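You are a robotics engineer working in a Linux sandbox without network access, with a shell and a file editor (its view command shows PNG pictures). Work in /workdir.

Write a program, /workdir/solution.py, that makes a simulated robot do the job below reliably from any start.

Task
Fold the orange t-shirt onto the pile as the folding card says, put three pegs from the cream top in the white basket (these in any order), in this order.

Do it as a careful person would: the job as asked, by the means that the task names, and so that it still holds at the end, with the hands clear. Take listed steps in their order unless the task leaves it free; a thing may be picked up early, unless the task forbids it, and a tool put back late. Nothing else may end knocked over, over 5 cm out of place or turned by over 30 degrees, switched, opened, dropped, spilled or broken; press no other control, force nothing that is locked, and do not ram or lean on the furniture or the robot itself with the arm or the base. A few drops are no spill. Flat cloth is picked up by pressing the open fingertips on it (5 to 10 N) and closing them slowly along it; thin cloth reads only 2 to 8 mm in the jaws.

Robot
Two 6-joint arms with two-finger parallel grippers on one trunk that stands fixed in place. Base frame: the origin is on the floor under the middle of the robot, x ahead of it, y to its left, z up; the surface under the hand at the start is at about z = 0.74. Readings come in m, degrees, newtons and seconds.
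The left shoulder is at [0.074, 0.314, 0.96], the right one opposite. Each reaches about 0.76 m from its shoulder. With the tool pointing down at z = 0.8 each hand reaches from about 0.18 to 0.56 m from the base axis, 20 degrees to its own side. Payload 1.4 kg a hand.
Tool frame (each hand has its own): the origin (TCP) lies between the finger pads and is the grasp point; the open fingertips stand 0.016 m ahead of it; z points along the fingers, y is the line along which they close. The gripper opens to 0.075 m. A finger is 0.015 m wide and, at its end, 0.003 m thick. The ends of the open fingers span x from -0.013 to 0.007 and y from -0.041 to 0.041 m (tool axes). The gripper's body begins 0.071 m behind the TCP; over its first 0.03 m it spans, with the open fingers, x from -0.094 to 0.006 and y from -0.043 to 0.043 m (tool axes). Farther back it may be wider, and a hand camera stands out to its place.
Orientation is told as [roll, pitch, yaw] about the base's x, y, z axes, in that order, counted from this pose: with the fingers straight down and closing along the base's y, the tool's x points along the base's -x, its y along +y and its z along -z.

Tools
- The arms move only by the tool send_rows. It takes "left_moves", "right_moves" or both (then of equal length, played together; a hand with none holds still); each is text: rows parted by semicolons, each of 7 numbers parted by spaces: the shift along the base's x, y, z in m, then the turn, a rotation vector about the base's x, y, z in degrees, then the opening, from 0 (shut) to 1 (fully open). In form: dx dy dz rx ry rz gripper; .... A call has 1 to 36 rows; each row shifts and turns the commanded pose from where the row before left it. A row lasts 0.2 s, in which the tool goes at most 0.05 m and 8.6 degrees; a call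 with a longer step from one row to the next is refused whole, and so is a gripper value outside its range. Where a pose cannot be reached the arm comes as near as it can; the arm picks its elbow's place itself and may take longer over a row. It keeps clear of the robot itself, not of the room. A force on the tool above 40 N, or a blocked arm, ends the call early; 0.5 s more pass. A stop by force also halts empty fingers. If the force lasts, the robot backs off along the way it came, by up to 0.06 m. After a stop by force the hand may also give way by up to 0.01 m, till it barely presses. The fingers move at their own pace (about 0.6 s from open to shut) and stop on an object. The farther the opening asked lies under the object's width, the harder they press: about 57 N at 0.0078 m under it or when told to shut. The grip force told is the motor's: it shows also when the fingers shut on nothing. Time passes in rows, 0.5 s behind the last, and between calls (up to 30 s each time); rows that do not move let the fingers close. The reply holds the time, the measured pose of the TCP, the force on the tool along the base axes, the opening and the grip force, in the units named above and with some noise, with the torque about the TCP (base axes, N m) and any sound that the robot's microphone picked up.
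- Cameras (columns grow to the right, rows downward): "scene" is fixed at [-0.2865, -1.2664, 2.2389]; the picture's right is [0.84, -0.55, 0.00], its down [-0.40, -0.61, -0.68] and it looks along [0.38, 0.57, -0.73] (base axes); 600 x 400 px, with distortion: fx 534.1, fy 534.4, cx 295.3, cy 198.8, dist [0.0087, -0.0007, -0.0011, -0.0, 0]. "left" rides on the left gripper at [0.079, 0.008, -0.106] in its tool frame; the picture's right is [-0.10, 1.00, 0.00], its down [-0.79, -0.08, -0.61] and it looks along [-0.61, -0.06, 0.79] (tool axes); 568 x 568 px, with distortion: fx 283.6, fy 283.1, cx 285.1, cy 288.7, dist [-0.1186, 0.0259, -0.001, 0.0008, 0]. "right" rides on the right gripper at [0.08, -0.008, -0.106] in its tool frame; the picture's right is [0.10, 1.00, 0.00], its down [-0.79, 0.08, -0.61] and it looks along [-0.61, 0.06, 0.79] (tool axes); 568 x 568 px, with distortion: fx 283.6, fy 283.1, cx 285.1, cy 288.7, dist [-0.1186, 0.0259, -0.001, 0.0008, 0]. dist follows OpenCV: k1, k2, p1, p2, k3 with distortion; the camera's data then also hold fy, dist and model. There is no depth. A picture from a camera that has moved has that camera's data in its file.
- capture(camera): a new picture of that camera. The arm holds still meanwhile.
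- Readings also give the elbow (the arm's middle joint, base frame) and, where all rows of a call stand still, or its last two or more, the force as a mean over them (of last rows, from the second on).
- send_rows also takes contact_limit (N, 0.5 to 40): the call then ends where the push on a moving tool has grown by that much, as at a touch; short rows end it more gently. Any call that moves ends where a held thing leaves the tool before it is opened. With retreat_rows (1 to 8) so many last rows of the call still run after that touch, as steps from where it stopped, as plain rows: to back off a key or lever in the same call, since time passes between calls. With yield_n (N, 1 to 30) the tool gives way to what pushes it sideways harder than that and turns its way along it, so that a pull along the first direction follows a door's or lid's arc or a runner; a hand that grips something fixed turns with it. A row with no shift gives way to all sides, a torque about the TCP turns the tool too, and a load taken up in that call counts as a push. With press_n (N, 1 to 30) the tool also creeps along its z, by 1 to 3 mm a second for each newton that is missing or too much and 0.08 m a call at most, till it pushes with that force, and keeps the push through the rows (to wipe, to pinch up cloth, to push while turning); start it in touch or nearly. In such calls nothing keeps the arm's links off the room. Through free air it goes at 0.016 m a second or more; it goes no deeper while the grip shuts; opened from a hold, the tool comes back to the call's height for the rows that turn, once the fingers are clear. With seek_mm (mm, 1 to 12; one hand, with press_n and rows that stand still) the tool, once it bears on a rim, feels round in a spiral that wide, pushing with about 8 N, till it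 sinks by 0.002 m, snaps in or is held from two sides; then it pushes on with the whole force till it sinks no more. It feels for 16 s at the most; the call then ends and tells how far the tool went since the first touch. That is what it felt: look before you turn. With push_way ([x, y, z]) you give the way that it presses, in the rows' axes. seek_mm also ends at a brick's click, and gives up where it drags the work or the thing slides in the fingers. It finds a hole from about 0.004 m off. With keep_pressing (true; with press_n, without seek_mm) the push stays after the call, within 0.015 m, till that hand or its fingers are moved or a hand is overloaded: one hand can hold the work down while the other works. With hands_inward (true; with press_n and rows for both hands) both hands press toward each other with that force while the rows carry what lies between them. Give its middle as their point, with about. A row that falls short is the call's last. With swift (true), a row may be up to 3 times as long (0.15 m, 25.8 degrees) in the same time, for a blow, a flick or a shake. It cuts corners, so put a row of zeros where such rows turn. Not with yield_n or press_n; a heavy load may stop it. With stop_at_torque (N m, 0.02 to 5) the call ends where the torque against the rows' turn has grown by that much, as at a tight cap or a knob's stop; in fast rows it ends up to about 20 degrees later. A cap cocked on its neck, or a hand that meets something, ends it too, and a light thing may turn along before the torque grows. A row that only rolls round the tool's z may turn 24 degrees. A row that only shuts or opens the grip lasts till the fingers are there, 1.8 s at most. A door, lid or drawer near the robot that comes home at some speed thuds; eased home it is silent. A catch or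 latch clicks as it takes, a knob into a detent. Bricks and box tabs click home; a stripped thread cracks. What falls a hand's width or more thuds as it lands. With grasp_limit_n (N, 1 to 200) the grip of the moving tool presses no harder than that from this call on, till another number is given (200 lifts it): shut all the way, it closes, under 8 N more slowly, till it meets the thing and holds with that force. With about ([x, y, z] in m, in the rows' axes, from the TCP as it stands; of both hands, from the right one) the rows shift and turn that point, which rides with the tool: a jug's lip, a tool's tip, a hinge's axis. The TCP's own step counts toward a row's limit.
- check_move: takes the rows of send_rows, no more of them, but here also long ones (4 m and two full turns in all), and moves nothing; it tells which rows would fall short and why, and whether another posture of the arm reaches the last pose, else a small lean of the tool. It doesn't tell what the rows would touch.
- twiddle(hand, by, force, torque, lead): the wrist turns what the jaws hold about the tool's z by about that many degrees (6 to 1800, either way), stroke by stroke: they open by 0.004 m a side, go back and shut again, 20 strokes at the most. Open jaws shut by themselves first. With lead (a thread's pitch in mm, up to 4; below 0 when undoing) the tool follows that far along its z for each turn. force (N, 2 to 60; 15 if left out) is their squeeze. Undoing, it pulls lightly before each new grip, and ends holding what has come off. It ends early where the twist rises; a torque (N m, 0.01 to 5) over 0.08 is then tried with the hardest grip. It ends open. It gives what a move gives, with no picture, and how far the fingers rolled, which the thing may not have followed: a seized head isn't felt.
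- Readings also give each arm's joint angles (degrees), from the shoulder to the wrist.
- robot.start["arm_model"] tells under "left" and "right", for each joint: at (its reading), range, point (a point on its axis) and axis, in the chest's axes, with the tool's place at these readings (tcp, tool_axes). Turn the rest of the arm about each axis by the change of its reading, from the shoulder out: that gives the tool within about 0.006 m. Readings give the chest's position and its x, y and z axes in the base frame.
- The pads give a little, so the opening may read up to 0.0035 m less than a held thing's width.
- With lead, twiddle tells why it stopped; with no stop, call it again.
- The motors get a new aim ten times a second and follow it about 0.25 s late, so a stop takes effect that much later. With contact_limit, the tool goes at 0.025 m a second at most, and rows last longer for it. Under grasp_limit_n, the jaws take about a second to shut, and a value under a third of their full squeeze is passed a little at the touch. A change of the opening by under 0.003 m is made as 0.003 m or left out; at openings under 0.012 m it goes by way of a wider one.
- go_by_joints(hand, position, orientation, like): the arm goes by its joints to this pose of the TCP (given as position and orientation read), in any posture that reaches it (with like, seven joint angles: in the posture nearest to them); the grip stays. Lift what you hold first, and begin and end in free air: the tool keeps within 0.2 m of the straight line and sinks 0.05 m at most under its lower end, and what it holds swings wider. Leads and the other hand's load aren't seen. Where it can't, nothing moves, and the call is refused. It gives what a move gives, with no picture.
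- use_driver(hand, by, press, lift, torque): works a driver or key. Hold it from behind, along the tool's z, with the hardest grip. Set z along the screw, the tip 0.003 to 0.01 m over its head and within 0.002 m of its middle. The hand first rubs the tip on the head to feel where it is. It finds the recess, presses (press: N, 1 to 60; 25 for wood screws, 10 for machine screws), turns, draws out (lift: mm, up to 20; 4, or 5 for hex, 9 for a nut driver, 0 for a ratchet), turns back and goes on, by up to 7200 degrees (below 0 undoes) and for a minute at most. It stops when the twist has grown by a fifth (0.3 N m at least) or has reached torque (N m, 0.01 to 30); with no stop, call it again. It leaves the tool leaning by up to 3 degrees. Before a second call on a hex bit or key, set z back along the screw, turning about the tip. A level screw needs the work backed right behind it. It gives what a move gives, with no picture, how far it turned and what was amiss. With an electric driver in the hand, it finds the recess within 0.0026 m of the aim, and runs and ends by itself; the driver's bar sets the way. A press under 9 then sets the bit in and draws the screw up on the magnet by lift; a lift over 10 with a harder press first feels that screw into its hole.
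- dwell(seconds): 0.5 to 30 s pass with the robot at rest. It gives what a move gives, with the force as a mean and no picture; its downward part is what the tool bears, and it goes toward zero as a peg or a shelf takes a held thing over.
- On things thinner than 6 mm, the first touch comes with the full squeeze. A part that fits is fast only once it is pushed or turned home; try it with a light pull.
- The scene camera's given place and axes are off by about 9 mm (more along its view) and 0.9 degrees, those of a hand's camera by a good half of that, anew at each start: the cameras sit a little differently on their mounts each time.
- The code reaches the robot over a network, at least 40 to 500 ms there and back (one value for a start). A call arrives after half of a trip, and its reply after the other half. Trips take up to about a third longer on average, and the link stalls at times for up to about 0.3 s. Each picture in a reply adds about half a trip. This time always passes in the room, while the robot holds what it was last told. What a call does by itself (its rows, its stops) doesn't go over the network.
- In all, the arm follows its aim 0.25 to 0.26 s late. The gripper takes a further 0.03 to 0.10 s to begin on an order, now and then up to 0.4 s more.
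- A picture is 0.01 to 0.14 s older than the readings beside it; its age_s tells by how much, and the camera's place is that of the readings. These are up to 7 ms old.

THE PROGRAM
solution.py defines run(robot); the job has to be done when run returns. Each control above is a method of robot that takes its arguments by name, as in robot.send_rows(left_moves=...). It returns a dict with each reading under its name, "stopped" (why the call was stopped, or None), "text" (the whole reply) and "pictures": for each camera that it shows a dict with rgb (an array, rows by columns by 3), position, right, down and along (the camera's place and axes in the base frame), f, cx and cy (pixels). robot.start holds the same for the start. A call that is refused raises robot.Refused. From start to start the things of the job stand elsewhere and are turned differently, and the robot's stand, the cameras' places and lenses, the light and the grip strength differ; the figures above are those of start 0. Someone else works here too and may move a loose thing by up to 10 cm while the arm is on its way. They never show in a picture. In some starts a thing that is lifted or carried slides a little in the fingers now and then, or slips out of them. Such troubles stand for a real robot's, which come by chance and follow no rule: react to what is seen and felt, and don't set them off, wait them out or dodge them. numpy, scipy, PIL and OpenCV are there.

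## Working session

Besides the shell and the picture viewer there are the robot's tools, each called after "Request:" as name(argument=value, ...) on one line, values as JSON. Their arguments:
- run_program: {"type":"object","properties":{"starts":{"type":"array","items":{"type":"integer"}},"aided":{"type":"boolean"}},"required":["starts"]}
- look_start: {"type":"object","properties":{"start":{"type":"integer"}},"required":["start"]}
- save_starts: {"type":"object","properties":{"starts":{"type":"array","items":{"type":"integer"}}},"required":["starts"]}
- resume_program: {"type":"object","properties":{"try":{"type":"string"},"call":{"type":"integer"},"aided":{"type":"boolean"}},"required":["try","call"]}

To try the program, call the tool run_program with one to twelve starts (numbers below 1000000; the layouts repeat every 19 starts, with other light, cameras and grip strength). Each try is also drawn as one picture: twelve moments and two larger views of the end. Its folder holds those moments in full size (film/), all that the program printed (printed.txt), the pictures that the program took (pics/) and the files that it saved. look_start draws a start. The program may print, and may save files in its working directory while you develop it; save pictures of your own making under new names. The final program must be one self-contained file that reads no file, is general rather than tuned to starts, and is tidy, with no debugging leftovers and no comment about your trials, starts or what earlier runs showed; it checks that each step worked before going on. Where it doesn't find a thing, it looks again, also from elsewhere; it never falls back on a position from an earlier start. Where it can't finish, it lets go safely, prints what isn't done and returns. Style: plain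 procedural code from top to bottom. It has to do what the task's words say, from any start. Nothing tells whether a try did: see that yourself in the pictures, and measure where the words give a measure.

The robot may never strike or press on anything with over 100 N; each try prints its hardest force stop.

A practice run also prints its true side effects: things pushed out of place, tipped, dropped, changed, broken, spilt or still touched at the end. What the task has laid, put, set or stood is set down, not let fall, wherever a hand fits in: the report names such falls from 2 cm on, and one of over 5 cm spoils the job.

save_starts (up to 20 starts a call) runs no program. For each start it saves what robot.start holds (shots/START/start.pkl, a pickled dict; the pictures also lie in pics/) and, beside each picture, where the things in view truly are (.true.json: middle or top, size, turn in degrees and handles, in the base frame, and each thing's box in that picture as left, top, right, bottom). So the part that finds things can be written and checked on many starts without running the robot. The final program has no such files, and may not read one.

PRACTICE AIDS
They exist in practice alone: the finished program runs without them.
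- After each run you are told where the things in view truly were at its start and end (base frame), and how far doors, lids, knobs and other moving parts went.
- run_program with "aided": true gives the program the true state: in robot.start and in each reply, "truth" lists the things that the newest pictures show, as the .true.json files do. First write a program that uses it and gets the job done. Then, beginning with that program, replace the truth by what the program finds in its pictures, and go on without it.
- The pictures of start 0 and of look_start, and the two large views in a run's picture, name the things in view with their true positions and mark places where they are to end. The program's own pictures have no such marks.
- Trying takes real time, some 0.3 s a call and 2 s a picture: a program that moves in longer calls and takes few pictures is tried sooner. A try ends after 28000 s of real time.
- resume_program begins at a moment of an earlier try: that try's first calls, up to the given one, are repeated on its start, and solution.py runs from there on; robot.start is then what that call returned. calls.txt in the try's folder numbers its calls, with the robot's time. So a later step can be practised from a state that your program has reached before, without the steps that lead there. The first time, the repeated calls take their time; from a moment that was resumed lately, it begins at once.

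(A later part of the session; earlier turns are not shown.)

View /workdir/v/a.png

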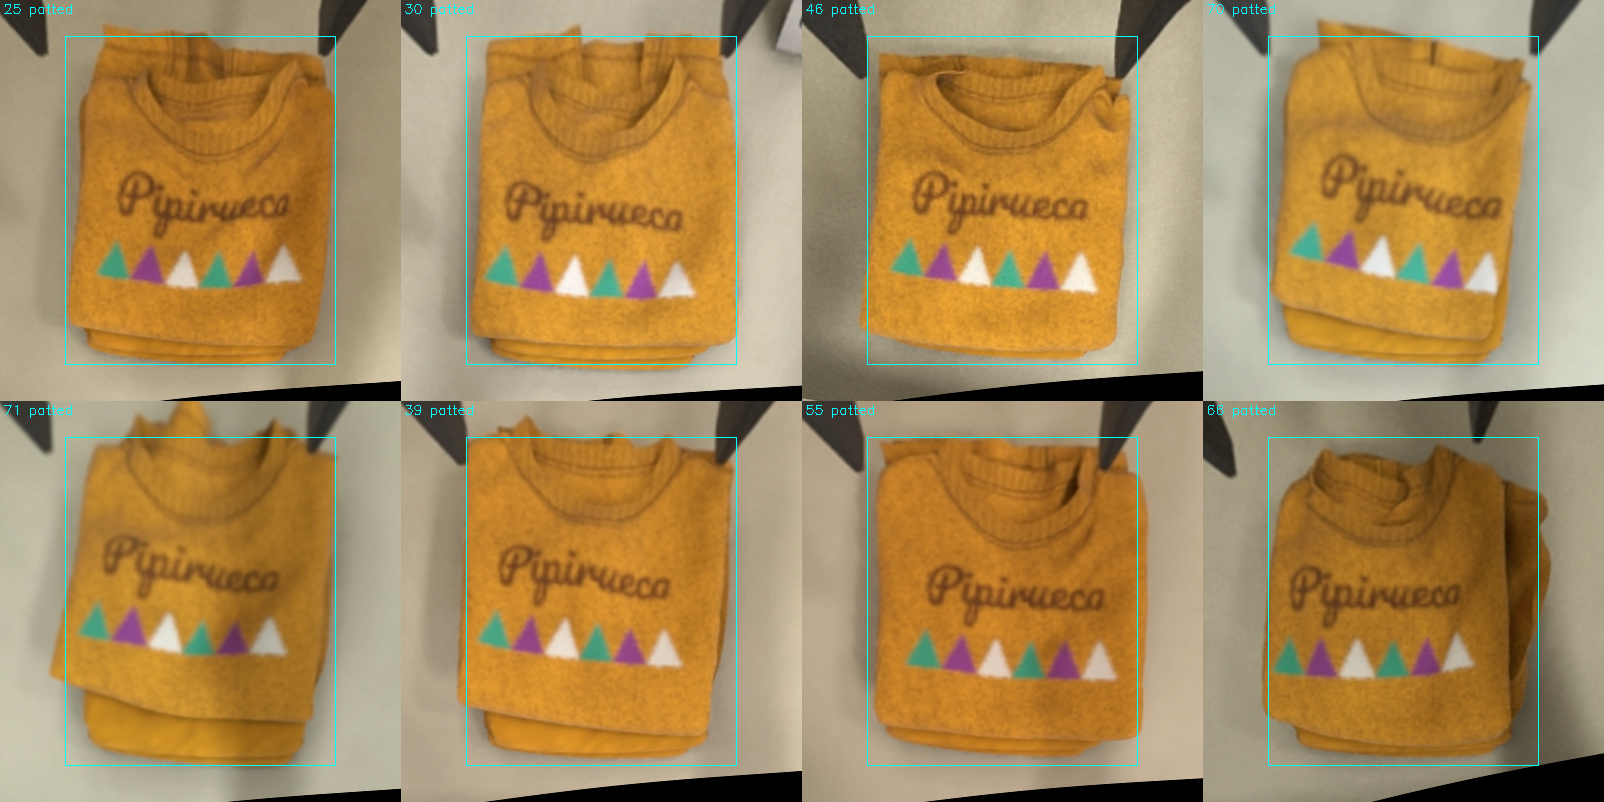

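View /workdir/v/b.png

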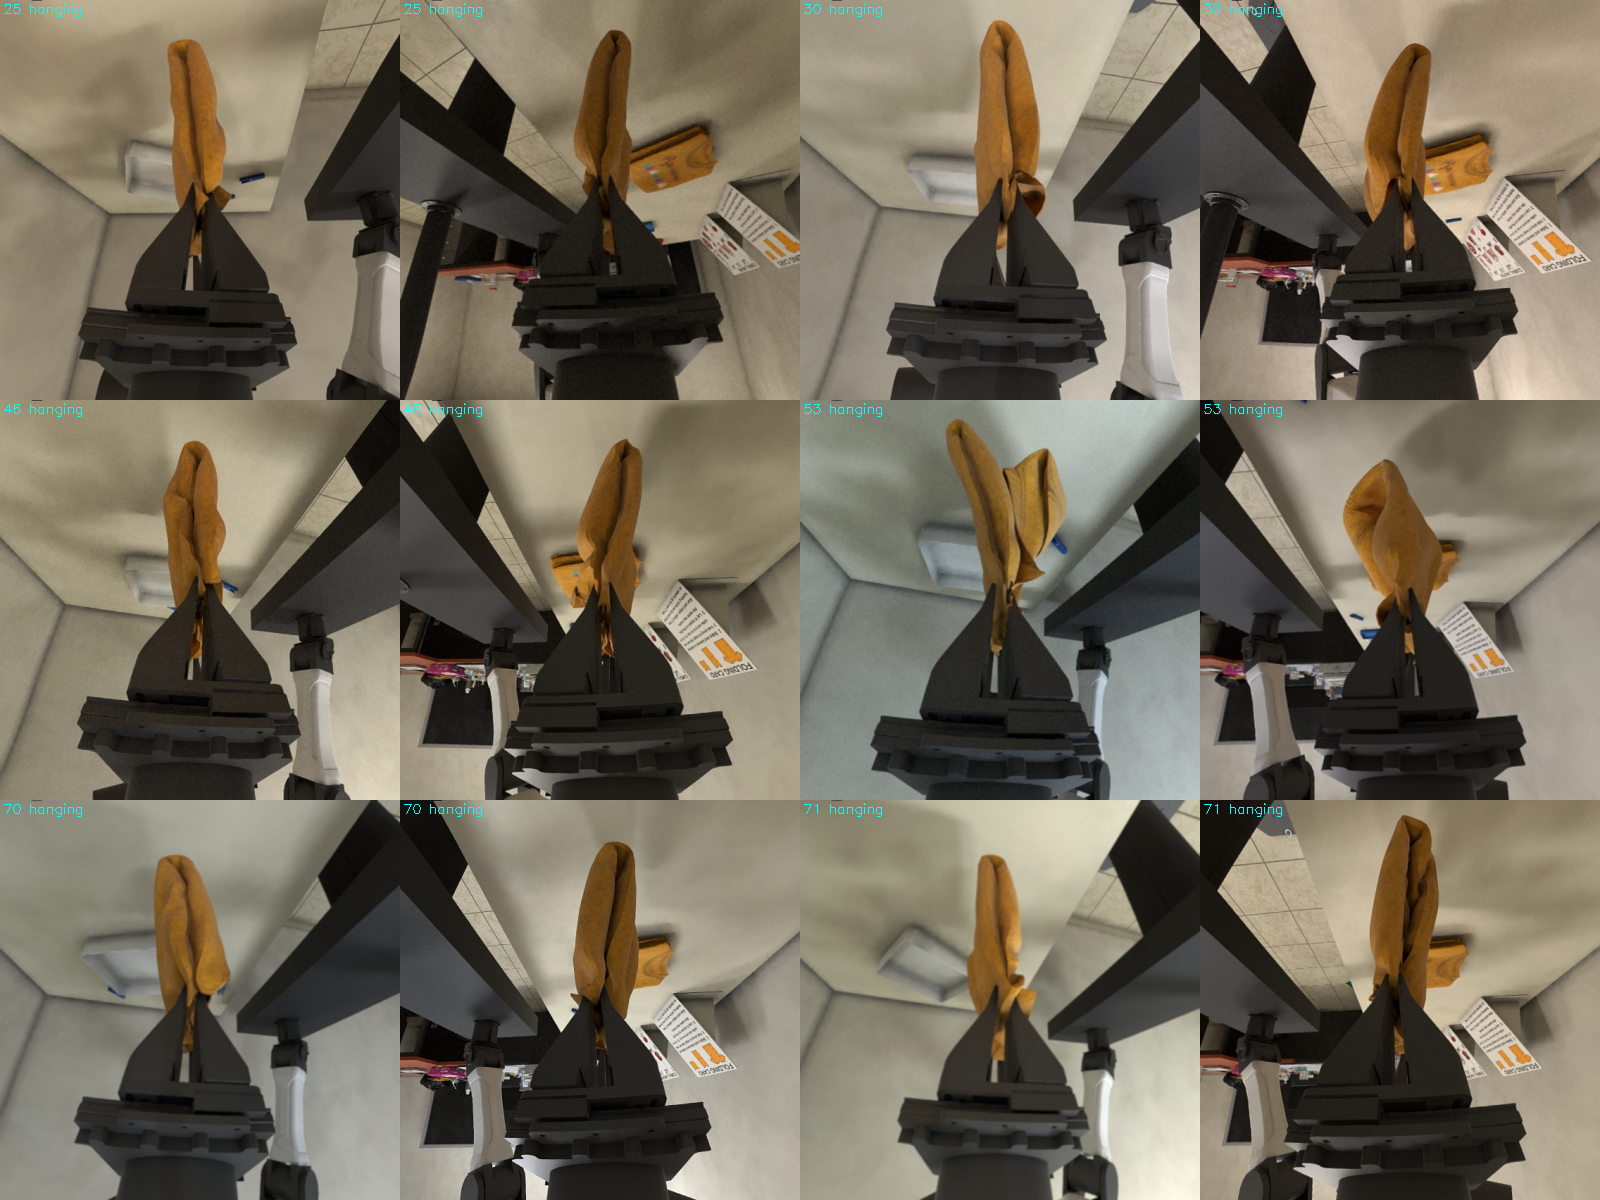

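```bash
cd /workdir && for f in core consts cloth see fold half xfer pegs exp dev; do cp $f.py old/${f}_026.py; done; wc -l core.py consts.py cloth.py see.py fold.py half.py xfer.py pegs.py exp.py dev.py; cat core.py consts.py
```

```text
   552 core.py
    24 consts.py
   306 cloth.py
    85 see.py
   178 fold.py
   160 half.py
   273 xfer.py
   242 pegs.py
    29 exp.py
   113 dev.py
  1962 total
import cv2
import numpy as np
from scipy.spatial.transform import Rotation

HANDS = ("left", "right")
SIDE = {"left": 1.0, "right": -1.0}
TABLE = 0.74
CLOTH = TABLE + 0.002
TIP = 0.016
FULL_OPEN = 0.075
FAST = 0.04
DOWN = np.diag([-1.0, 1.0, -1.0])
UP = np.array([0.0, 0.0, 1.0])
JOINTS = [0, 1, 3, 4, 5, 6]
WRIST_SAG = 0.021
SQUARE_ARM = np.radians([0, 0, 90, 90, 90, 0])
STIFFNESS = np.array([80.0, 80.0, 80.0, 10.0, 10.0, 10.0])
FRICTION = np.radians([0.2, 0.85, 0.6, 0.7, 0.4, 0.8])

# Four corners of the gripper's body and its camera, in the tool's axes, and where each meets the robot's platform.
HAND_CORNERS = np.array([[0, 0.055, -0.071], [0, -0.055, -0.071], [-0.094, 0.055, -0.071], [-0.094, -0.055, -0.071],
                         [0.079, 0, -0.106]])
PLATFORM_FRONT = np.array([0.172, 0.172, 0.172, 0.172, 0.192])
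PLATFORM_TOP = np.array([0.93, 0.93, 0.93, 0.93, 0.885])

# Half the outline of the flat t-shirt: u from the hem to the collar, v from its middle line.
HALF_OUTLINE = np.array([[0.0, 0.1665], [0.261, 0.1651], [0.2446, 0.2013], [0.3407, 0.2561], [0.3974, 0.1521],
                         [0.4312, 0.066], [0.4423, 0.0527], [0.4308, 0.032], [0.4266, 0.0]])
OUTLINE = np.vstack([HALF_OUTLINE, (HALF_OUTLINE * [1, -1])[-2::-1]])


class Trouble(Exception):
    """A step could not be done."""


# ---------------------------------------------------------------- geometry

def turn(vector):
    return cv2.Rodrigues(np.asarray(vector, float))[0]


def turn_vector(matrix):
    return Rotation.from_matrix(matrix).as_rotvec()


def unit(vector):
    return np.asarray(vector, float) / max(np.linalg.norm(vector), 1e-9)


def heading(angle):
    return np.array([np.cos(angle), np.sin(angle)])


def bearing(vector):
    return np.arctan2(vector[1], vector[0])


def wrap(angle, period=2 * np.pi):
    return (angle + period / 2) % period - period / 2


def at(xy, z):
    return np.array([xy[0], xy[1], z])


def to_world(frame, points):
    """frame is (x, y, angle) on the table."""
    c, s = heading(frame[2])
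    return np.asarray(points, float) @ np.array([[c, s], [-s, c]]) + frame[:2]


def to_frame(frame, points):
    c, s = heading(frame[2])
    return (np.asarray(points, float)[..., :2] - frame[:2]) @ np.array([[c, -s], [s, c]])


def tool_axes(yaw, lean=0.0, roll=0.0):
    """Fingers down, turned by yaw, their tips swung ahead by lean and to the left by roll."""
    return turn([0, 0, yaw]) @ turn([roll, 0, 0]) @ turn([0, -lean, 0]) @ DOWN


# ---------------------------------------------------------------- the arms

def forward(arm, q):
    """TCP, tool axes, and the joints' points and axes at the joint angles q."""
    axes, shift, points, directions = np.eye(3), np.zeros(3), [], []
    for point, axis, angle in zip(arm["points"], arm["axes"], q - arm["at"]):
        points.append(axes @ point + shift)
        directions.append(axes @ axis)
        axes = axes @ turn(axis * angle)
        shift = points[-1] - axes @ point
    return axes @ arm["tcp"] + shift, axes @ arm["tool"], np.array(points), np.array(directions)


def true_forward(arm, q):
    """As forward, from the joints' readings, with the calibrated offsets, the wrist's sag and the arm's true stand."""
    q = q + arm["offsets"]
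    q[3] -= WRIST_SAG * np.sin(np.sum((q - SQUARE_ARM)[1:4]))
    tcp, tool, points, directions = forward(arm, q)
    tilt, foot = turn(arm["stand"][:3]), arm["points"][0]
    shift = foot - tilt @ foot + arm["stand"][3:]
    return tilt @ tcp + shift, tilt @ tool, points @ tilt.T + shift, directions @ tilt.T


def inverse(arm, tip, axes):
    """Joint readings that truly put the fingertips there, and how much room they leave (below 0: out of reach)."""
    tcp, tool, points, directions = arm["square"]
    untilt = turn(-arm["stand"][:3])
    tip, axes = points[0] + untilt @ (tip - arm["stand"][3:] - points[0]), untilt @ axes
    wrist0 = at(points[5], points[4][2])
    wrist = tip - TIP * axes[:, 2] - axes @ tool.T @ (tcp - wrist0)
    swing = bearing(wrist - points[0])
    m = turn([0, 0, -swing]) @ axes @ tool.T
    pitch, side, roll = np.arctan2(m[0, 2], m[2, 2]), -np.arcsin(np.clip(m[1, 2], -1, 1)), np.arctan2(m[1, 0], m[1, 1])
    link = points[3][2] - wrist0[2]
    out = np.linalg.norm((wrist - points[0])[:2]) + link * np.sin(pitch) - (points[1][0] - points[0][0])
    rise = wrist[2] + link * np.cos(pitch) - points[1][2]
    upper, fore = points[2] - points[1], points[3] - points[2]
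    a, b, span = np.linalg.norm(upper), np.linalg.norm(fore), np.hypot(out, rise)
    bend = np.arccos(np.clip((span ** 2 - a * a - b * b) / (2 * a * b), -1, 1))
    shoulder = np.arctan2(out, rise) - np.arctan2(b * np.sin(bend), a + b * np.cos(bend))
    elbow = bend - np.arctan2(fore[0], fore[2])
    change = np.array([swing * directions[0][2], shoulder, elbow, pitch + WRIST_SAG * np.sin(pitch) - shoulder - elbow,
                       side * directions[4][0], roll * directions[5][2]])
    q = SQUARE_ARM + change - arm["offsets"]
    room = min(np.min(q - arm["range"][:, 0]), np.min(arm["range"][:, 1] - q), 2.8 * (a + b - span))
    return q, room


def make_arm(start, hand):
    model, chest = start["arm_model"][hand], np.array(start["chest position"])
    arm = {"at": np.radians(model["at"])[JOINTS], "range": np.radians(model["range"])[JOINTS],
           "points": np.array(model["point"])[JOINTS] + chest,
           "axes": np.array([unit(model["axis"][j]) for j in JOINTS]), "tcp": np.array(model["tcp"]) + chest,
           "tool": Rotation.from_matrix(np.array(model["tool_axes"]).T).as_matrix(),
           "offsets": np.zeros(6), "mount": np.zeros(6), "stand": np.zeros(6), "astray": False,
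           "grip": min(1.0, start[hand + "_width"] / FULL_OPEN)}
    arm["square"] = forward(arm, SQUARE_ARM)
    arm["base"] = arm["points"][0][:2]
    take_reading(arm, start, hand)
    return arm


def take_reading(arm, reply, hand):
    """Makes the measured pose the commanded one."""
    arm.update(command=read_pose(reply, hand), aim=read_joints(reply, hand), drag=np.zeros(6), trim=np.zeros(3))


def read_pose(reply, hand):
    axes = Rotation.from_euler("xyz", reply[hand + "_orientation"], degrees=True).as_matrix() @ DOWN
    return np.array(reply[hand + "_position"]), axes


def read_joints(reply, hand):
    return np.radians(reply[hand + "_joint angles"])[JOINTS]


def true_pose(job, hand):
    """Where the fingertips and the tool's axes truly are."""
    tcp, axes = true_forward(job[hand], read_joints(job["reply"], hand))[:2]
    return tcp + TIP * axes[:, 2], axes


def body_gap(job, hand, tip, axes):
    """How far the gripper and its camera stay in front of the robot's own platform."""
    tcp, tool = forward(job[hand], inverse(job[hand], tip, axes)[0])[:2]
    points = tcp + HAND_CORNERS @ tool.T
    return np.min(np.maximum(points[:, 0] - PLATFORM_FRONT, points[:, 2] - PLATFORM_TOP))


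def reaches(job, hand, tip, axes, margin=0.04):
    return inverse(job[hand], tip, axes)[1] > margin and body_gap(job, hand, tip, axes) > 0


def command_for(arm, tip, axes, push=0.0):
    """The next pose to command so that the fingertips get there and press down with this force.

    It allows for the joints' springiness and for the friction that holds each joint back.
    """
    q = inverse(arm, tip + arm["trim"], axes)[0]
    tcp, tool, pivots, directions = forward(arm, q)
    q = q - push * np.cross(directions, tcp + TIP * tool[:, 2] - pivots)[:, 2] / STIFFNESS
    arm["drag"], arm["aim"] = np.clip(arm["drag"] + 4 * (q - arm["aim"]), -FRICTION, FRICTION), q
    return forward(arm, q + arm["drag"])[:2]


def row_text(rows):
    return "; ".join(" ".join(f"{value:.5f}" for value in row) for row in rows)


def play(job, paths, **options):
    """Sends a row for each (fingertips, axes, opening[, push]) of each hand's path; tells whether all were run."""
    commands = {hand: [job[hand]["command"] + (job[hand]["grip"],)]
                + [command_for(job[hand], tip, axes, *push) + (grip,) for tip, axes, grip, *push in path]
                for hand, path in paths.items()}
    rows = {hand: [] for hand in paths}
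    for i in range(len(next(iter(paths.values())))):
        steps = {hand: np.r_[c[i + 1][0] - c[i][0], np.degrees(turn_vector(c[i + 1][1] @ c[i][1].T))]
                 for hand, c in commands.items()}
        parts = int(max(max(np.linalg.norm(s[:3]) / 0.049, np.linalg.norm(s[3:]) / 8.5) for s in steps.values())) + 1
        for hand, step in steps.items():
            grips = np.linspace(commands[hand][i][2], commands[hand][i + 1][2], parts + 1)[1:]
            rows[hand] += [np.r_[step / parts, np.clip(grip, 0, 1)] for grip in grips]
    whole = True
    for first in range(0, len(next(iter(rows.values()))), 36):
        reply = job["robot"].send_rows(**{hand + "_moves": row_text(rows[hand][first:first + 36]) for hand in rows},
                                       **options)
        job["reply"] = reply
        astray = "approached as far" in reply["text"]
        whole = not reply["stopped"] and not astray
        if not whole:
            break
    for hand, path in paths.items():
        arm = job[hand]
        arm["command"], arm["grip"], arm["goal"] = commands[hand][-1][:2], path[-1][2], path[-1][:2]
        if not whole:
            take_reading(arm, reply, hand)
            arm["goal"], arm["astray"] = true_pose(job, hand), arm["astray"] or astray
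    return whole


def find_commands(job, hands):
    """After a call that fell short, reckons the commanded poses anew from where the hands rest in free air."""
    for hand in hands:
        arm = job[hand]
        if arm["astray"]:
            say("astray", *miss(job, [hand]))
            arm["aim"], arm["goal"], arm["astray"] = read_joints(job["reply"], hand), true_pose(job, hand), False
            arm["command"] = forward(arm, arm["aim"] + arm["drag"])[:2]


def carry(job, paths):
    """As play, but goes on from where a passing stop has left the hands."""
    for _ in range(3):
        if play(job, paths):
            return True
        if "blocked" in (job["reply"]["stopped"] or ""):
            break
        gaps = sum(np.linalg.norm([pose[0] - job[hand]["goal"][0] for pose in path], axis=1) for hand, path in paths.items())
        paths = {hand: path[int(gaps.argmin()):] for hand, path in paths.items()}
    return False


def shortfall(job, hand):
    return job[hand]["goal"][0] - true_pose(job, hand)[0]


def trim(job, hands, weights=1.0):
    """Adds to the coming commands what the soft joints have fallen short of the goal."""
    for hand in hands:
        job[hand]["trim"] = job[hand]["trim"] + np.clip(shortfall(job, hand) * weights, -0.015, 0.015)


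def between(first, second, share):
    return (first[0] + share * (second[0] - first[0]),
            turn(share * turn_vector(second[1] @ first[1].T)) @ first[1], first[2] + share * (second[2] - first[2]))


def lay_out(job, legs):
    """legs is a list of (speed in m a row, {hand: (fingertips, axes, opening)}); None keeps what was before."""
    hands = [hand for hand in HANDS if any(hand in goals for _, goals in legs)]
    now = {hand: job[hand]["goal"] + (job[hand]["grip"],) for hand in hands}
    paths = {hand: [] for hand in hands}
    for speed, goals in legs:
        then = {hand: tuple(old if new is None else new for old, new in zip(now[hand], goals.get(hand, now[hand])))
                for hand in hands}
        count = 1 + int(max(max(np.linalg.norm(then[hand][0] - now[hand][0]) / speed,
                                np.linalg.norm(turn_vector(then[hand][1] @ now[hand][1].T)) / 0.125) for hand in hands))
        for hand in hands:
            paths[hand] += [between(now[hand], then[hand], (i + 1) / count) for i in range(count)]
        now = then
    return paths


def move(job, *legs):
    paths = lay_out(job, legs)
    for hand in paths:
        job[hand]["trim"] = np.zeros(3)
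    return carry(job, paths)


# ---------------------------------------------------------------- the cameras

def as_view(job, name, picture):
    view = dict(picture, name=name)
    view["given"] = (np.array(picture["position"], float),
                     Rotation.from_matrix(np.array([picture["right"], picture["down"], picture["along"]]).T).as_matrix())
    if name in HANDS:
        tcp, axes = read_pose(job["reply"], name)
        view["q"] = read_joints(job["reply"], name)
        view["on_tool"] = (axes.T @ (view["given"][0] - tcp), axes.T @ view["given"][1])
    view["wobble"] = np.zeros(3)
    place_camera(job, view)
    return view


def place_camera(job, view):
    """Sets the view's true place and axes from the calibration."""
    if view["name"] in HANDS:
        arm = job[view["name"]]
        tcp, tool, points, directions = true_forward(arm, view["q"])
        view["place"] = tcp + tool @ (view["on_tool"][0] + arm["mount"][3:])
        view["axes"] = turn(view["wobble"]) @ tool @ turn(arm["mount"][:3]) @ view["on_tool"][1]
        view["chain"] = (tool, points, directions)
    else:
        view["place"] = view["given"][0] + job["scene_mount"][3:]
        view["axes"] = turn(job["scene_mount"][:3]) @ view["given"][1]


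def look(job, name):
    return as_view(job, name, job["robot"].capture(camera=name)["pictures"][name])


def project(view, points):
    local = (np.asarray(points, float) - view["place"]) @ view["axes"]
    depth = np.maximum(local[..., 2], 1e-3)
    x, y = local[..., 0] / depth, local[..., 1] / depth
    k1, k2, p1, p2, k3 = view.get("dist", np.zeros(5))
    r2 = np.minimum(x * x + y * y, 4.0)
    radial = 1 + r2 * (k1 + r2 * (k2 + r2 * k3))
    pixels = np.stack([view["f"] * (x * radial + 2 * p1 * x * y + p2 * (r2 + 2 * x * x)) + view["cx"],
                       view.get("fy", view["f"]) * (y * radial + p1 * (r2 + 2 * y * y) + 2 * p2 * x * y) + view["cy"]], -1)
    pixels[(local[..., 2] < 0.01) | (r2 >= 4.0)] = -1000
    return pixels


def sight_lines(view, pixels):
    """Directions of these pixels in the camera's own axes."""
    matrix = np.array([[view["f"], 0, view["cx"]], [0, view.get("fy", view["f"]), view["cy"]], [0, 0, 1]])
    flat = cv2.undistortPointsIter(np.asarray(pixels, float).reshape(-1, 1, 2), matrix,
                                   np.array(view.get("dist", np.zeros(5)), float), None, None, (3, 20, 1e-6))[:, 0]
    return np.c_[flat, np.ones(len(flat))]


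def on_level(view, lines, z):
    rays = lines @ view["axes"].T
    return view["place"] + rays * ((z - view["place"][2]) / np.minimum(rays[:, 2], -0.02))[:, None]


def grid(frame, u_range, v_range, cell):
    u, v = np.meshgrid(np.arange(*u_range, cell), np.arange(*v_range, cell), indexing="ij")
    return to_world(frame, np.stack([u, v], -1))


def sample(view, image, points, z):
    """What the image shows at these table points, taken to lie at the height z; 0 outside the picture."""
    pixels = project(view, np.dstack([points, np.full(points.shape[:2], z)])).astype(np.float32)
    return cv2.remap(image, pixels[..., 0], pixels[..., 1], cv2.INTER_LINEAR)


def smooth(view):
    if "smooth" not in view:
        view["smooth"] = cv2.GaussianBlur(view["rgb"].astype(np.float32), (0, 0), 0.7)
    return view["smooth"]


def orange_mask(view):
    r, g, b = np.moveaxis(smooth(view), -1, 0)
    mask = (r - b > 0.40 * (r + b + 12)) & (g > 0.45 * r) & (g < 0.95 * r) & (r > 45)
    return cv2.morphologyEx(mask.astype(np.uint8), cv2.MORPH_OPEN, np.ones((3, 3), np.uint8))


def bare_mask(view):
    """Light, nearly grey pixels: the table top and the like, but not the robot's dark parts."""
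    r, g, b = np.moveaxis(smooth(view), -1, 0)
    return ((np.abs(r - b) < 0.3 * (r + b)) & (g > 0.55 * np.percentile(g[::4, ::4], 85))).astype(np.uint8)


def orange_edges(view, step=3):
    """Sight lines to the places where orange cloth borders on the light table, and to points just outside them."""
    mask, image = orange_mask(view), smooth(view)
    contours = [c[::step, 0] for c in cv2.findContours(mask, cv2.RETR_LIST, cv2.CHAIN_APPROX_NONE)[0] if len(c) > 40]
    pixels = np.vstack(contours + [np.zeros((0, 2), int)])
    pixels = pixels[np.all((pixels > 6) & (pixels < np.array(mask.shape[::-1]) - 7), axis=1)]
    if len(pixels) == 0:
        return np.zeros((0, 3)), np.zeros((0, 3))
    soft = cv2.GaussianBlur(mask.astype(np.float32), (0, 0), 1.5)
    outward = -np.stack([cv2.Sobel(soft, cv2.CV_32F, *d)[pixels[:, 1], pixels[:, 0]] for d in ((1, 0), (0, 1))], 1)
    outward /= np.linalg.norm(outward, axis=1)[:, None] + 1e-9
    across = (pixels[:, None] + outward[:, None] * np.arange(-4, 5.1, 0.5)[None, :, None]).astype(np.float32)
    profile = cv2.remap(image, across[..., 0], across[..., 1], cv2.INTER_LINEAR)
    inside, outside = profile[:, :2].mean(1), profile[:, -2:].mean(1)
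    clear = (outside[:, 1] > 0.75 * inside[:, 1]) & (outside[:, 2] > inside[:, 2] + 25)
    blue = (profile[..., 2] - inside[:, 2:]) / np.maximum(outside[:, 2:] - inside[:, 2:], 1)
    edge = pixels + outward * (0.5 * np.clip(1 - blue, 0, 1).sum(1) - 4.25)[:, None]
    along = outward[:, ::-1] * [1, -1]
    return sight_lines(view, edge)[clear], sight_lines(view, edge + along)[clear]


def edges_on_table(view, low=CLOTH, high=CLOTH):
    """The cloth's edge as points with their outward normals: low where it faces the camera, else high."""
    if "edges" not in view:
        view["edges"] = orange_edges(view)
    points, beside = (on_level(view, lines, low) for lines in view["edges"])
    along = (beside - points)[:, :2]
    normals = along[:, ::-1] * [1, -1] / (np.linalg.norm(along, axis=1)[:, None] + 1e-9)
    facing = (normals * (view["place"] - points)[:, :2]).sum(1) > 0
    return on_level(view, view["edges"][0], np.where(facing, low, high)), normals


def match_outline(frame, outline, points, normals, used=None):
    """For each edge point: its distance outside the nearest side that faces its way, that side's normal, and the gap."""
    corners = to_world(frame, outline)
    sides = np.roll(corners, -1, 0) - corners
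    lengths = np.linalg.norm(sides, axis=1)
    facing = sides[:, ::-1] * [-1, 1] / lengths[:, None]
    offset = points[:, None, :2] - corners
    share = np.clip((offset * sides).sum(-1) / lengths ** 2, 0, 1)
    gap = np.linalg.norm(offset - share[..., None] * sides, axis=-1) + (normals @ facing.T < 0.75)
    if used is not None:
        gap[:, ~used] += 1
    side, each = gap.argmin(1), np.arange(len(points))
    return (offset[each, side] * facing[side]).sum(1), facing[side], gap[each, side]


def rectangle(length, width):
    return np.array([[-1, 1], [1, 1], [1, -1], [-1, -1]]) * [length / 2, width / 2]


def orange_votes(view):
    return orange_mask(view).astype(np.float32) - bare_mask(view)


def find_shape(views, votes_in, outline, angles, z, apart_from=None):
    """The frame in which this outline has most votes for it inside and most against it around, and its score up to 1."""
    cell, origin = 0.008, np.array([-0.2, -1.3, 0.0])
    points = grid(origin, (0, 1.5), (0, 2.4), cell)
    votes = np.clip(sum(sample(view, votes_in(view), points, z) for view in views), -1, 1)
    if apart_from is not None:
        cv2.fillPoly(votes, [np.round((apart_from - origin[:2])[:, ::-1] / cell).astype(np.int32)], -1.0)
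    middle, best = (outline.min(0) + outline.max(0)) / 2, (-np.inf, None)
    for angle in np.radians(angles):
        shape = np.zeros((85, 85), np.float32)
        corners = to_world(np.array([0, 0, angle]), outline - middle) / cell + 42
        cv2.fillPoly(shape, [np.round(corners[:, ::-1]).astype(np.int32)], 1.0)
        rim = cv2.dilate(shape, np.ones((7, 7), np.uint8)) - shape
        score = cv2.matchTemplate(votes, shape - rim, cv2.TM_CCORR) / (shape.sum() + rim.sum())
        i, j = np.unravel_index(score.argmax(), score.shape)
        if score[i, j] > best[0]:
            centre = origin[:2] + (np.array([i, j]) + 42) * cell
            best = (score[i, j], np.r_[centre - middle[0] * heading(angle), angle])
    return best[1], best[0]


def calibrate(job, views, shirt, touches=()):
    """Fits the shirt's frame, the joints' offsets and the cameras' mounts so that all views show the shirt's outline,
    and so that the fingertips lie on it at the touches (hand, joint readings).

    Returns the frame and, for each view, how many edge points agree with it.
    """
    arm_spread = np.r_[np.radians([0.8, 1.2, 1.6, 2.8, 2.3, 1.8]), [0.006] * 3, [0.003] * 3,
                       0.009, 0.007, 0.0001, 0.006, 0.005, 0.004]
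    spread = np.r_[0.05, 0.05, 0.1, [0.016] * 3, [0.012] * 3, arm_spread, arm_spread, [0.003] * 3 * len(views)]
    first = {"left": 9, "right": 27}
    x = np.concatenate([np.zeros(3), job["scene_mount"]] + [job[hand][key] for hand in HANDS for key in ("offsets", "mount", "stand")]
                       + [view["wobble"] for view in views])
    for scale in (40, 40, 30, 30, 20, 20, 14, 10, 7, 5, 3.5, 2.5, 2, 1.5, 1.5):
        normal, pull, agreeing = np.diag(spread ** -2.0), -x / spread ** 2, []
        frame = shirt + x[:3]
        for k, view in enumerate(views):
            place_camera(job, view)
            points, normals = edges_on_table(view)
            error, facing, gap = match_outline(frame, OUTLINE, points, normals)
            rays = points - view["place"]
            distance = np.linalg.norm(rays, axis=1)
            pixel = distance ** 2 / -rays[:, 2] / view["f"]
            push = np.c_[facing, -(facing * rays[:, :2]).sum(1) / rays[:, 2]]
            slope = np.zeros((len(points), len(x)))
            lever = points[:, :2] - frame[:2]
            slope[:, :3] = -np.c_[facing, lever[:, 0] * facing[:, 1] - lever[:, 1] * facing[:, 0]]
            swing = np.cross(rays, push)
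            if view["name"] in HANDS:
                tool, pivots, directions = view["chain"]
                by_joint = (np.cross(points[:, None] - pivots, push[:, None]) * directions).sum(-1)
                i = first[view["name"]]
                slope[:, i:i + 18] = np.c_[by_joint, swing @ tool, push @ tool, np.cross(points - pivots[0], push), push]
                slope[:, 45 + 3 * k:48 + 3 * k] = swing
            else:
                slope[:, 3:9] = np.c_[swing, push]
            near = pixel * (scale if view["name"] in HANDS else max(0.3 * scale, 1.0))
            weight = (distance < 2.5) / (1 + (gap / near) ** 2) ** 2 / (2 * pixel + 1.5 * near) ** 2
            normal += slope.T @ (slope * weight[:, None])
            pull -= slope.T @ (error * weight)
            agreeing.append(int((gap < near).sum()))
        for hand, q in touches:
            tcp, tool, pivots, directions = true_forward(job[hand], q)
            tip, slope = tcp + TIP * tool[:, 2], np.zeros(len(x))
            slope[first[hand]:first[hand] + 18] = np.r_[np.cross(directions, tip - pivots)[:, 2], np.zeros(6),
                                                        np.cross(tip - pivots[0], UP), UP]
            normal += np.outer(slope, slope) / 0.0005 ** 2
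            pull -= slope * (tip[2] - CLOTH) / 0.0005 ** 2
        x += np.linalg.solve(normal, pull)
        job["scene_mount"] = x[3:9].copy()
        for hand, i in first.items():
            job[hand]["offsets"], job[hand]["mount"], job[hand]["stand"] = x[i:i + 18].reshape(3, 6).copy()
        for k, view in enumerate(views):
            view["wobble"] = x[45 + 3 * k:48 + 3 * k].copy()
    for view in views:
        place_camera(job, view)
    for hand in HANDS:
        job[hand]["goal"] = true_pose(job, hand)
    return shirt + x[:3], agreeing


def within_reach(job, hand, tip, axes, most_lean=0.6):
    """The pose leaned away from the arm's base as far as needed, and shifted or turned if that is not enough."""
    outward = at(unit(tip[:2] - job[hand]["base"]), 0)
    for back in (0, 0.01, 0.02, 0.03, 0.045, 0.06, 0.08, 0.11, 0.15, 0.2, 0.3):
        for lean in np.arange(0, most_lean + 1e-6, 0.02):
            place, leaned = tip - back * outward, turn(lean * np.cross(outward, UP)) @ axes
            if inverse(job[hand], place, leaned)[1] > 0.07:
                while body_gap(job, hand, place, leaned) < 0:
                    place = place + [0.002, 0, 0]
                return place, leaned
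    q = np.clip(inverse(job[hand], tip, axes)[0], *(job[hand]["range"] + [0.06, -0.06]).T)
    tcp, axes = true_forward(job[hand], q)[:2]
    return tcp + TIP * axes[:, 2], axes


def travel(job, goals):
    """Swings the hands through free air to (fingertips, axes, opening), each joint turning evenly."""
    ends = {hand: np.array([inverse(job[hand], *pose[:2])[0] for pose in (job[hand]["goal"], goal)])
            for hand, goal in goals.items()}
    count = 2 + int(max(np.max(np.abs(last - first) * [12, 10, 10, 8, 8, 7]) for first, last in ends.values()))
    paths = {}
    for hand, (first, last) in ends.items():
        poses = [true_forward(job[hand], q)[:2] for q in np.linspace(first, last, count)[1:]]
        lowest = min(job[hand]["goal"][0][2], goals[hand][0][2])
        tips = [tcp + TIP * axes[:, 2] for tcp, axes in poses]
        paths[hand] = [within_reach(job, hand, at(tip, max(tip[2], lowest)), axes) + (goals[hand][2],)
                       for tip, (_, axes) in zip(tips, poses)] + [goals[hand]]
        job[hand]["trim"] = np.zeros(3)
    if not carry(job, paths):
        return False
    find_commands(job, goals)
    return True


def visit(job, poses, grip=1.0):
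    """Takes the hands to (fingertips, yaw, lean) and returns their pictures."""
    if move(job, (FAST, {hand: within_reach(job, hand, np.array(tip), tool_axes(yaw, lean)) + (grip,)
                         for hand, (tip, yaw, lean) in poses.items()}), (FAST, {})):
        find_commands(job, poses)
    return [look(job, hand) for hand in poses]


def begin(robot):
    job = {"robot": robot, "reply": robot.start, "scene_mount": np.zeros(6), "tried": []}
    for hand in HANDS:
        job[hand] = make_arm(robot.start, hand)
        job[hand]["goal"] = true_pose(job, hand)
    return job

MIDDLE = np.array([0.22, 0.0])
HALF_WIDTH = 0.09
HALF_STRIP = np.vstack([[[0.0, 0.085], [0.42, 0.096]], HALF_OUTLINE[5:]])
STRIP = np.vstack([HALF_STRIP, (HALF_STRIP * [1, -1])[-2::-1]])
NECK = HALF_OUTLINE[-1]
PACKET = np.array([[-0.11, 0.094], [0.11, 0.094], [0.11, -0.094], [-0.11, -0.094]])
CENTRE = np.zeros(2)
PILE = np.array([[-0.1145, 0.0945], [0.1145, 0.0945], [0.1145, -0.0945], [-0.1145, -0.0945]])
PILE_TOP = TABLE + 0.042
STRIP_HEIGHTS = (TABLE + 0.004, TABLE + 0.006)
PACKET_HEIGHTS = (TABLE + 0.007, TABLE + 0.016)
PILE_HEIGHTS = (TABLE + 0.010, TABLE + 0.032)
PINCH = 0.036
PINCH_FORCE = 7.0
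SLIDE_FORCE = 4.5
THINNEST = 0.0012
LANE = 0.06
BASKET = np.array([[-0.0975, 0.1075], [0.0975, 0.1075], [0.0975, -0.1075], [-0.0975, -0.1075]])
BASKET_FLOOR = TABLE + 0.004
BASKET_RIM = TABLE + 0.05
PEG = np.array([0.036, 0.0085])
PEG_OPENING = 0.042
VAR = {}
```

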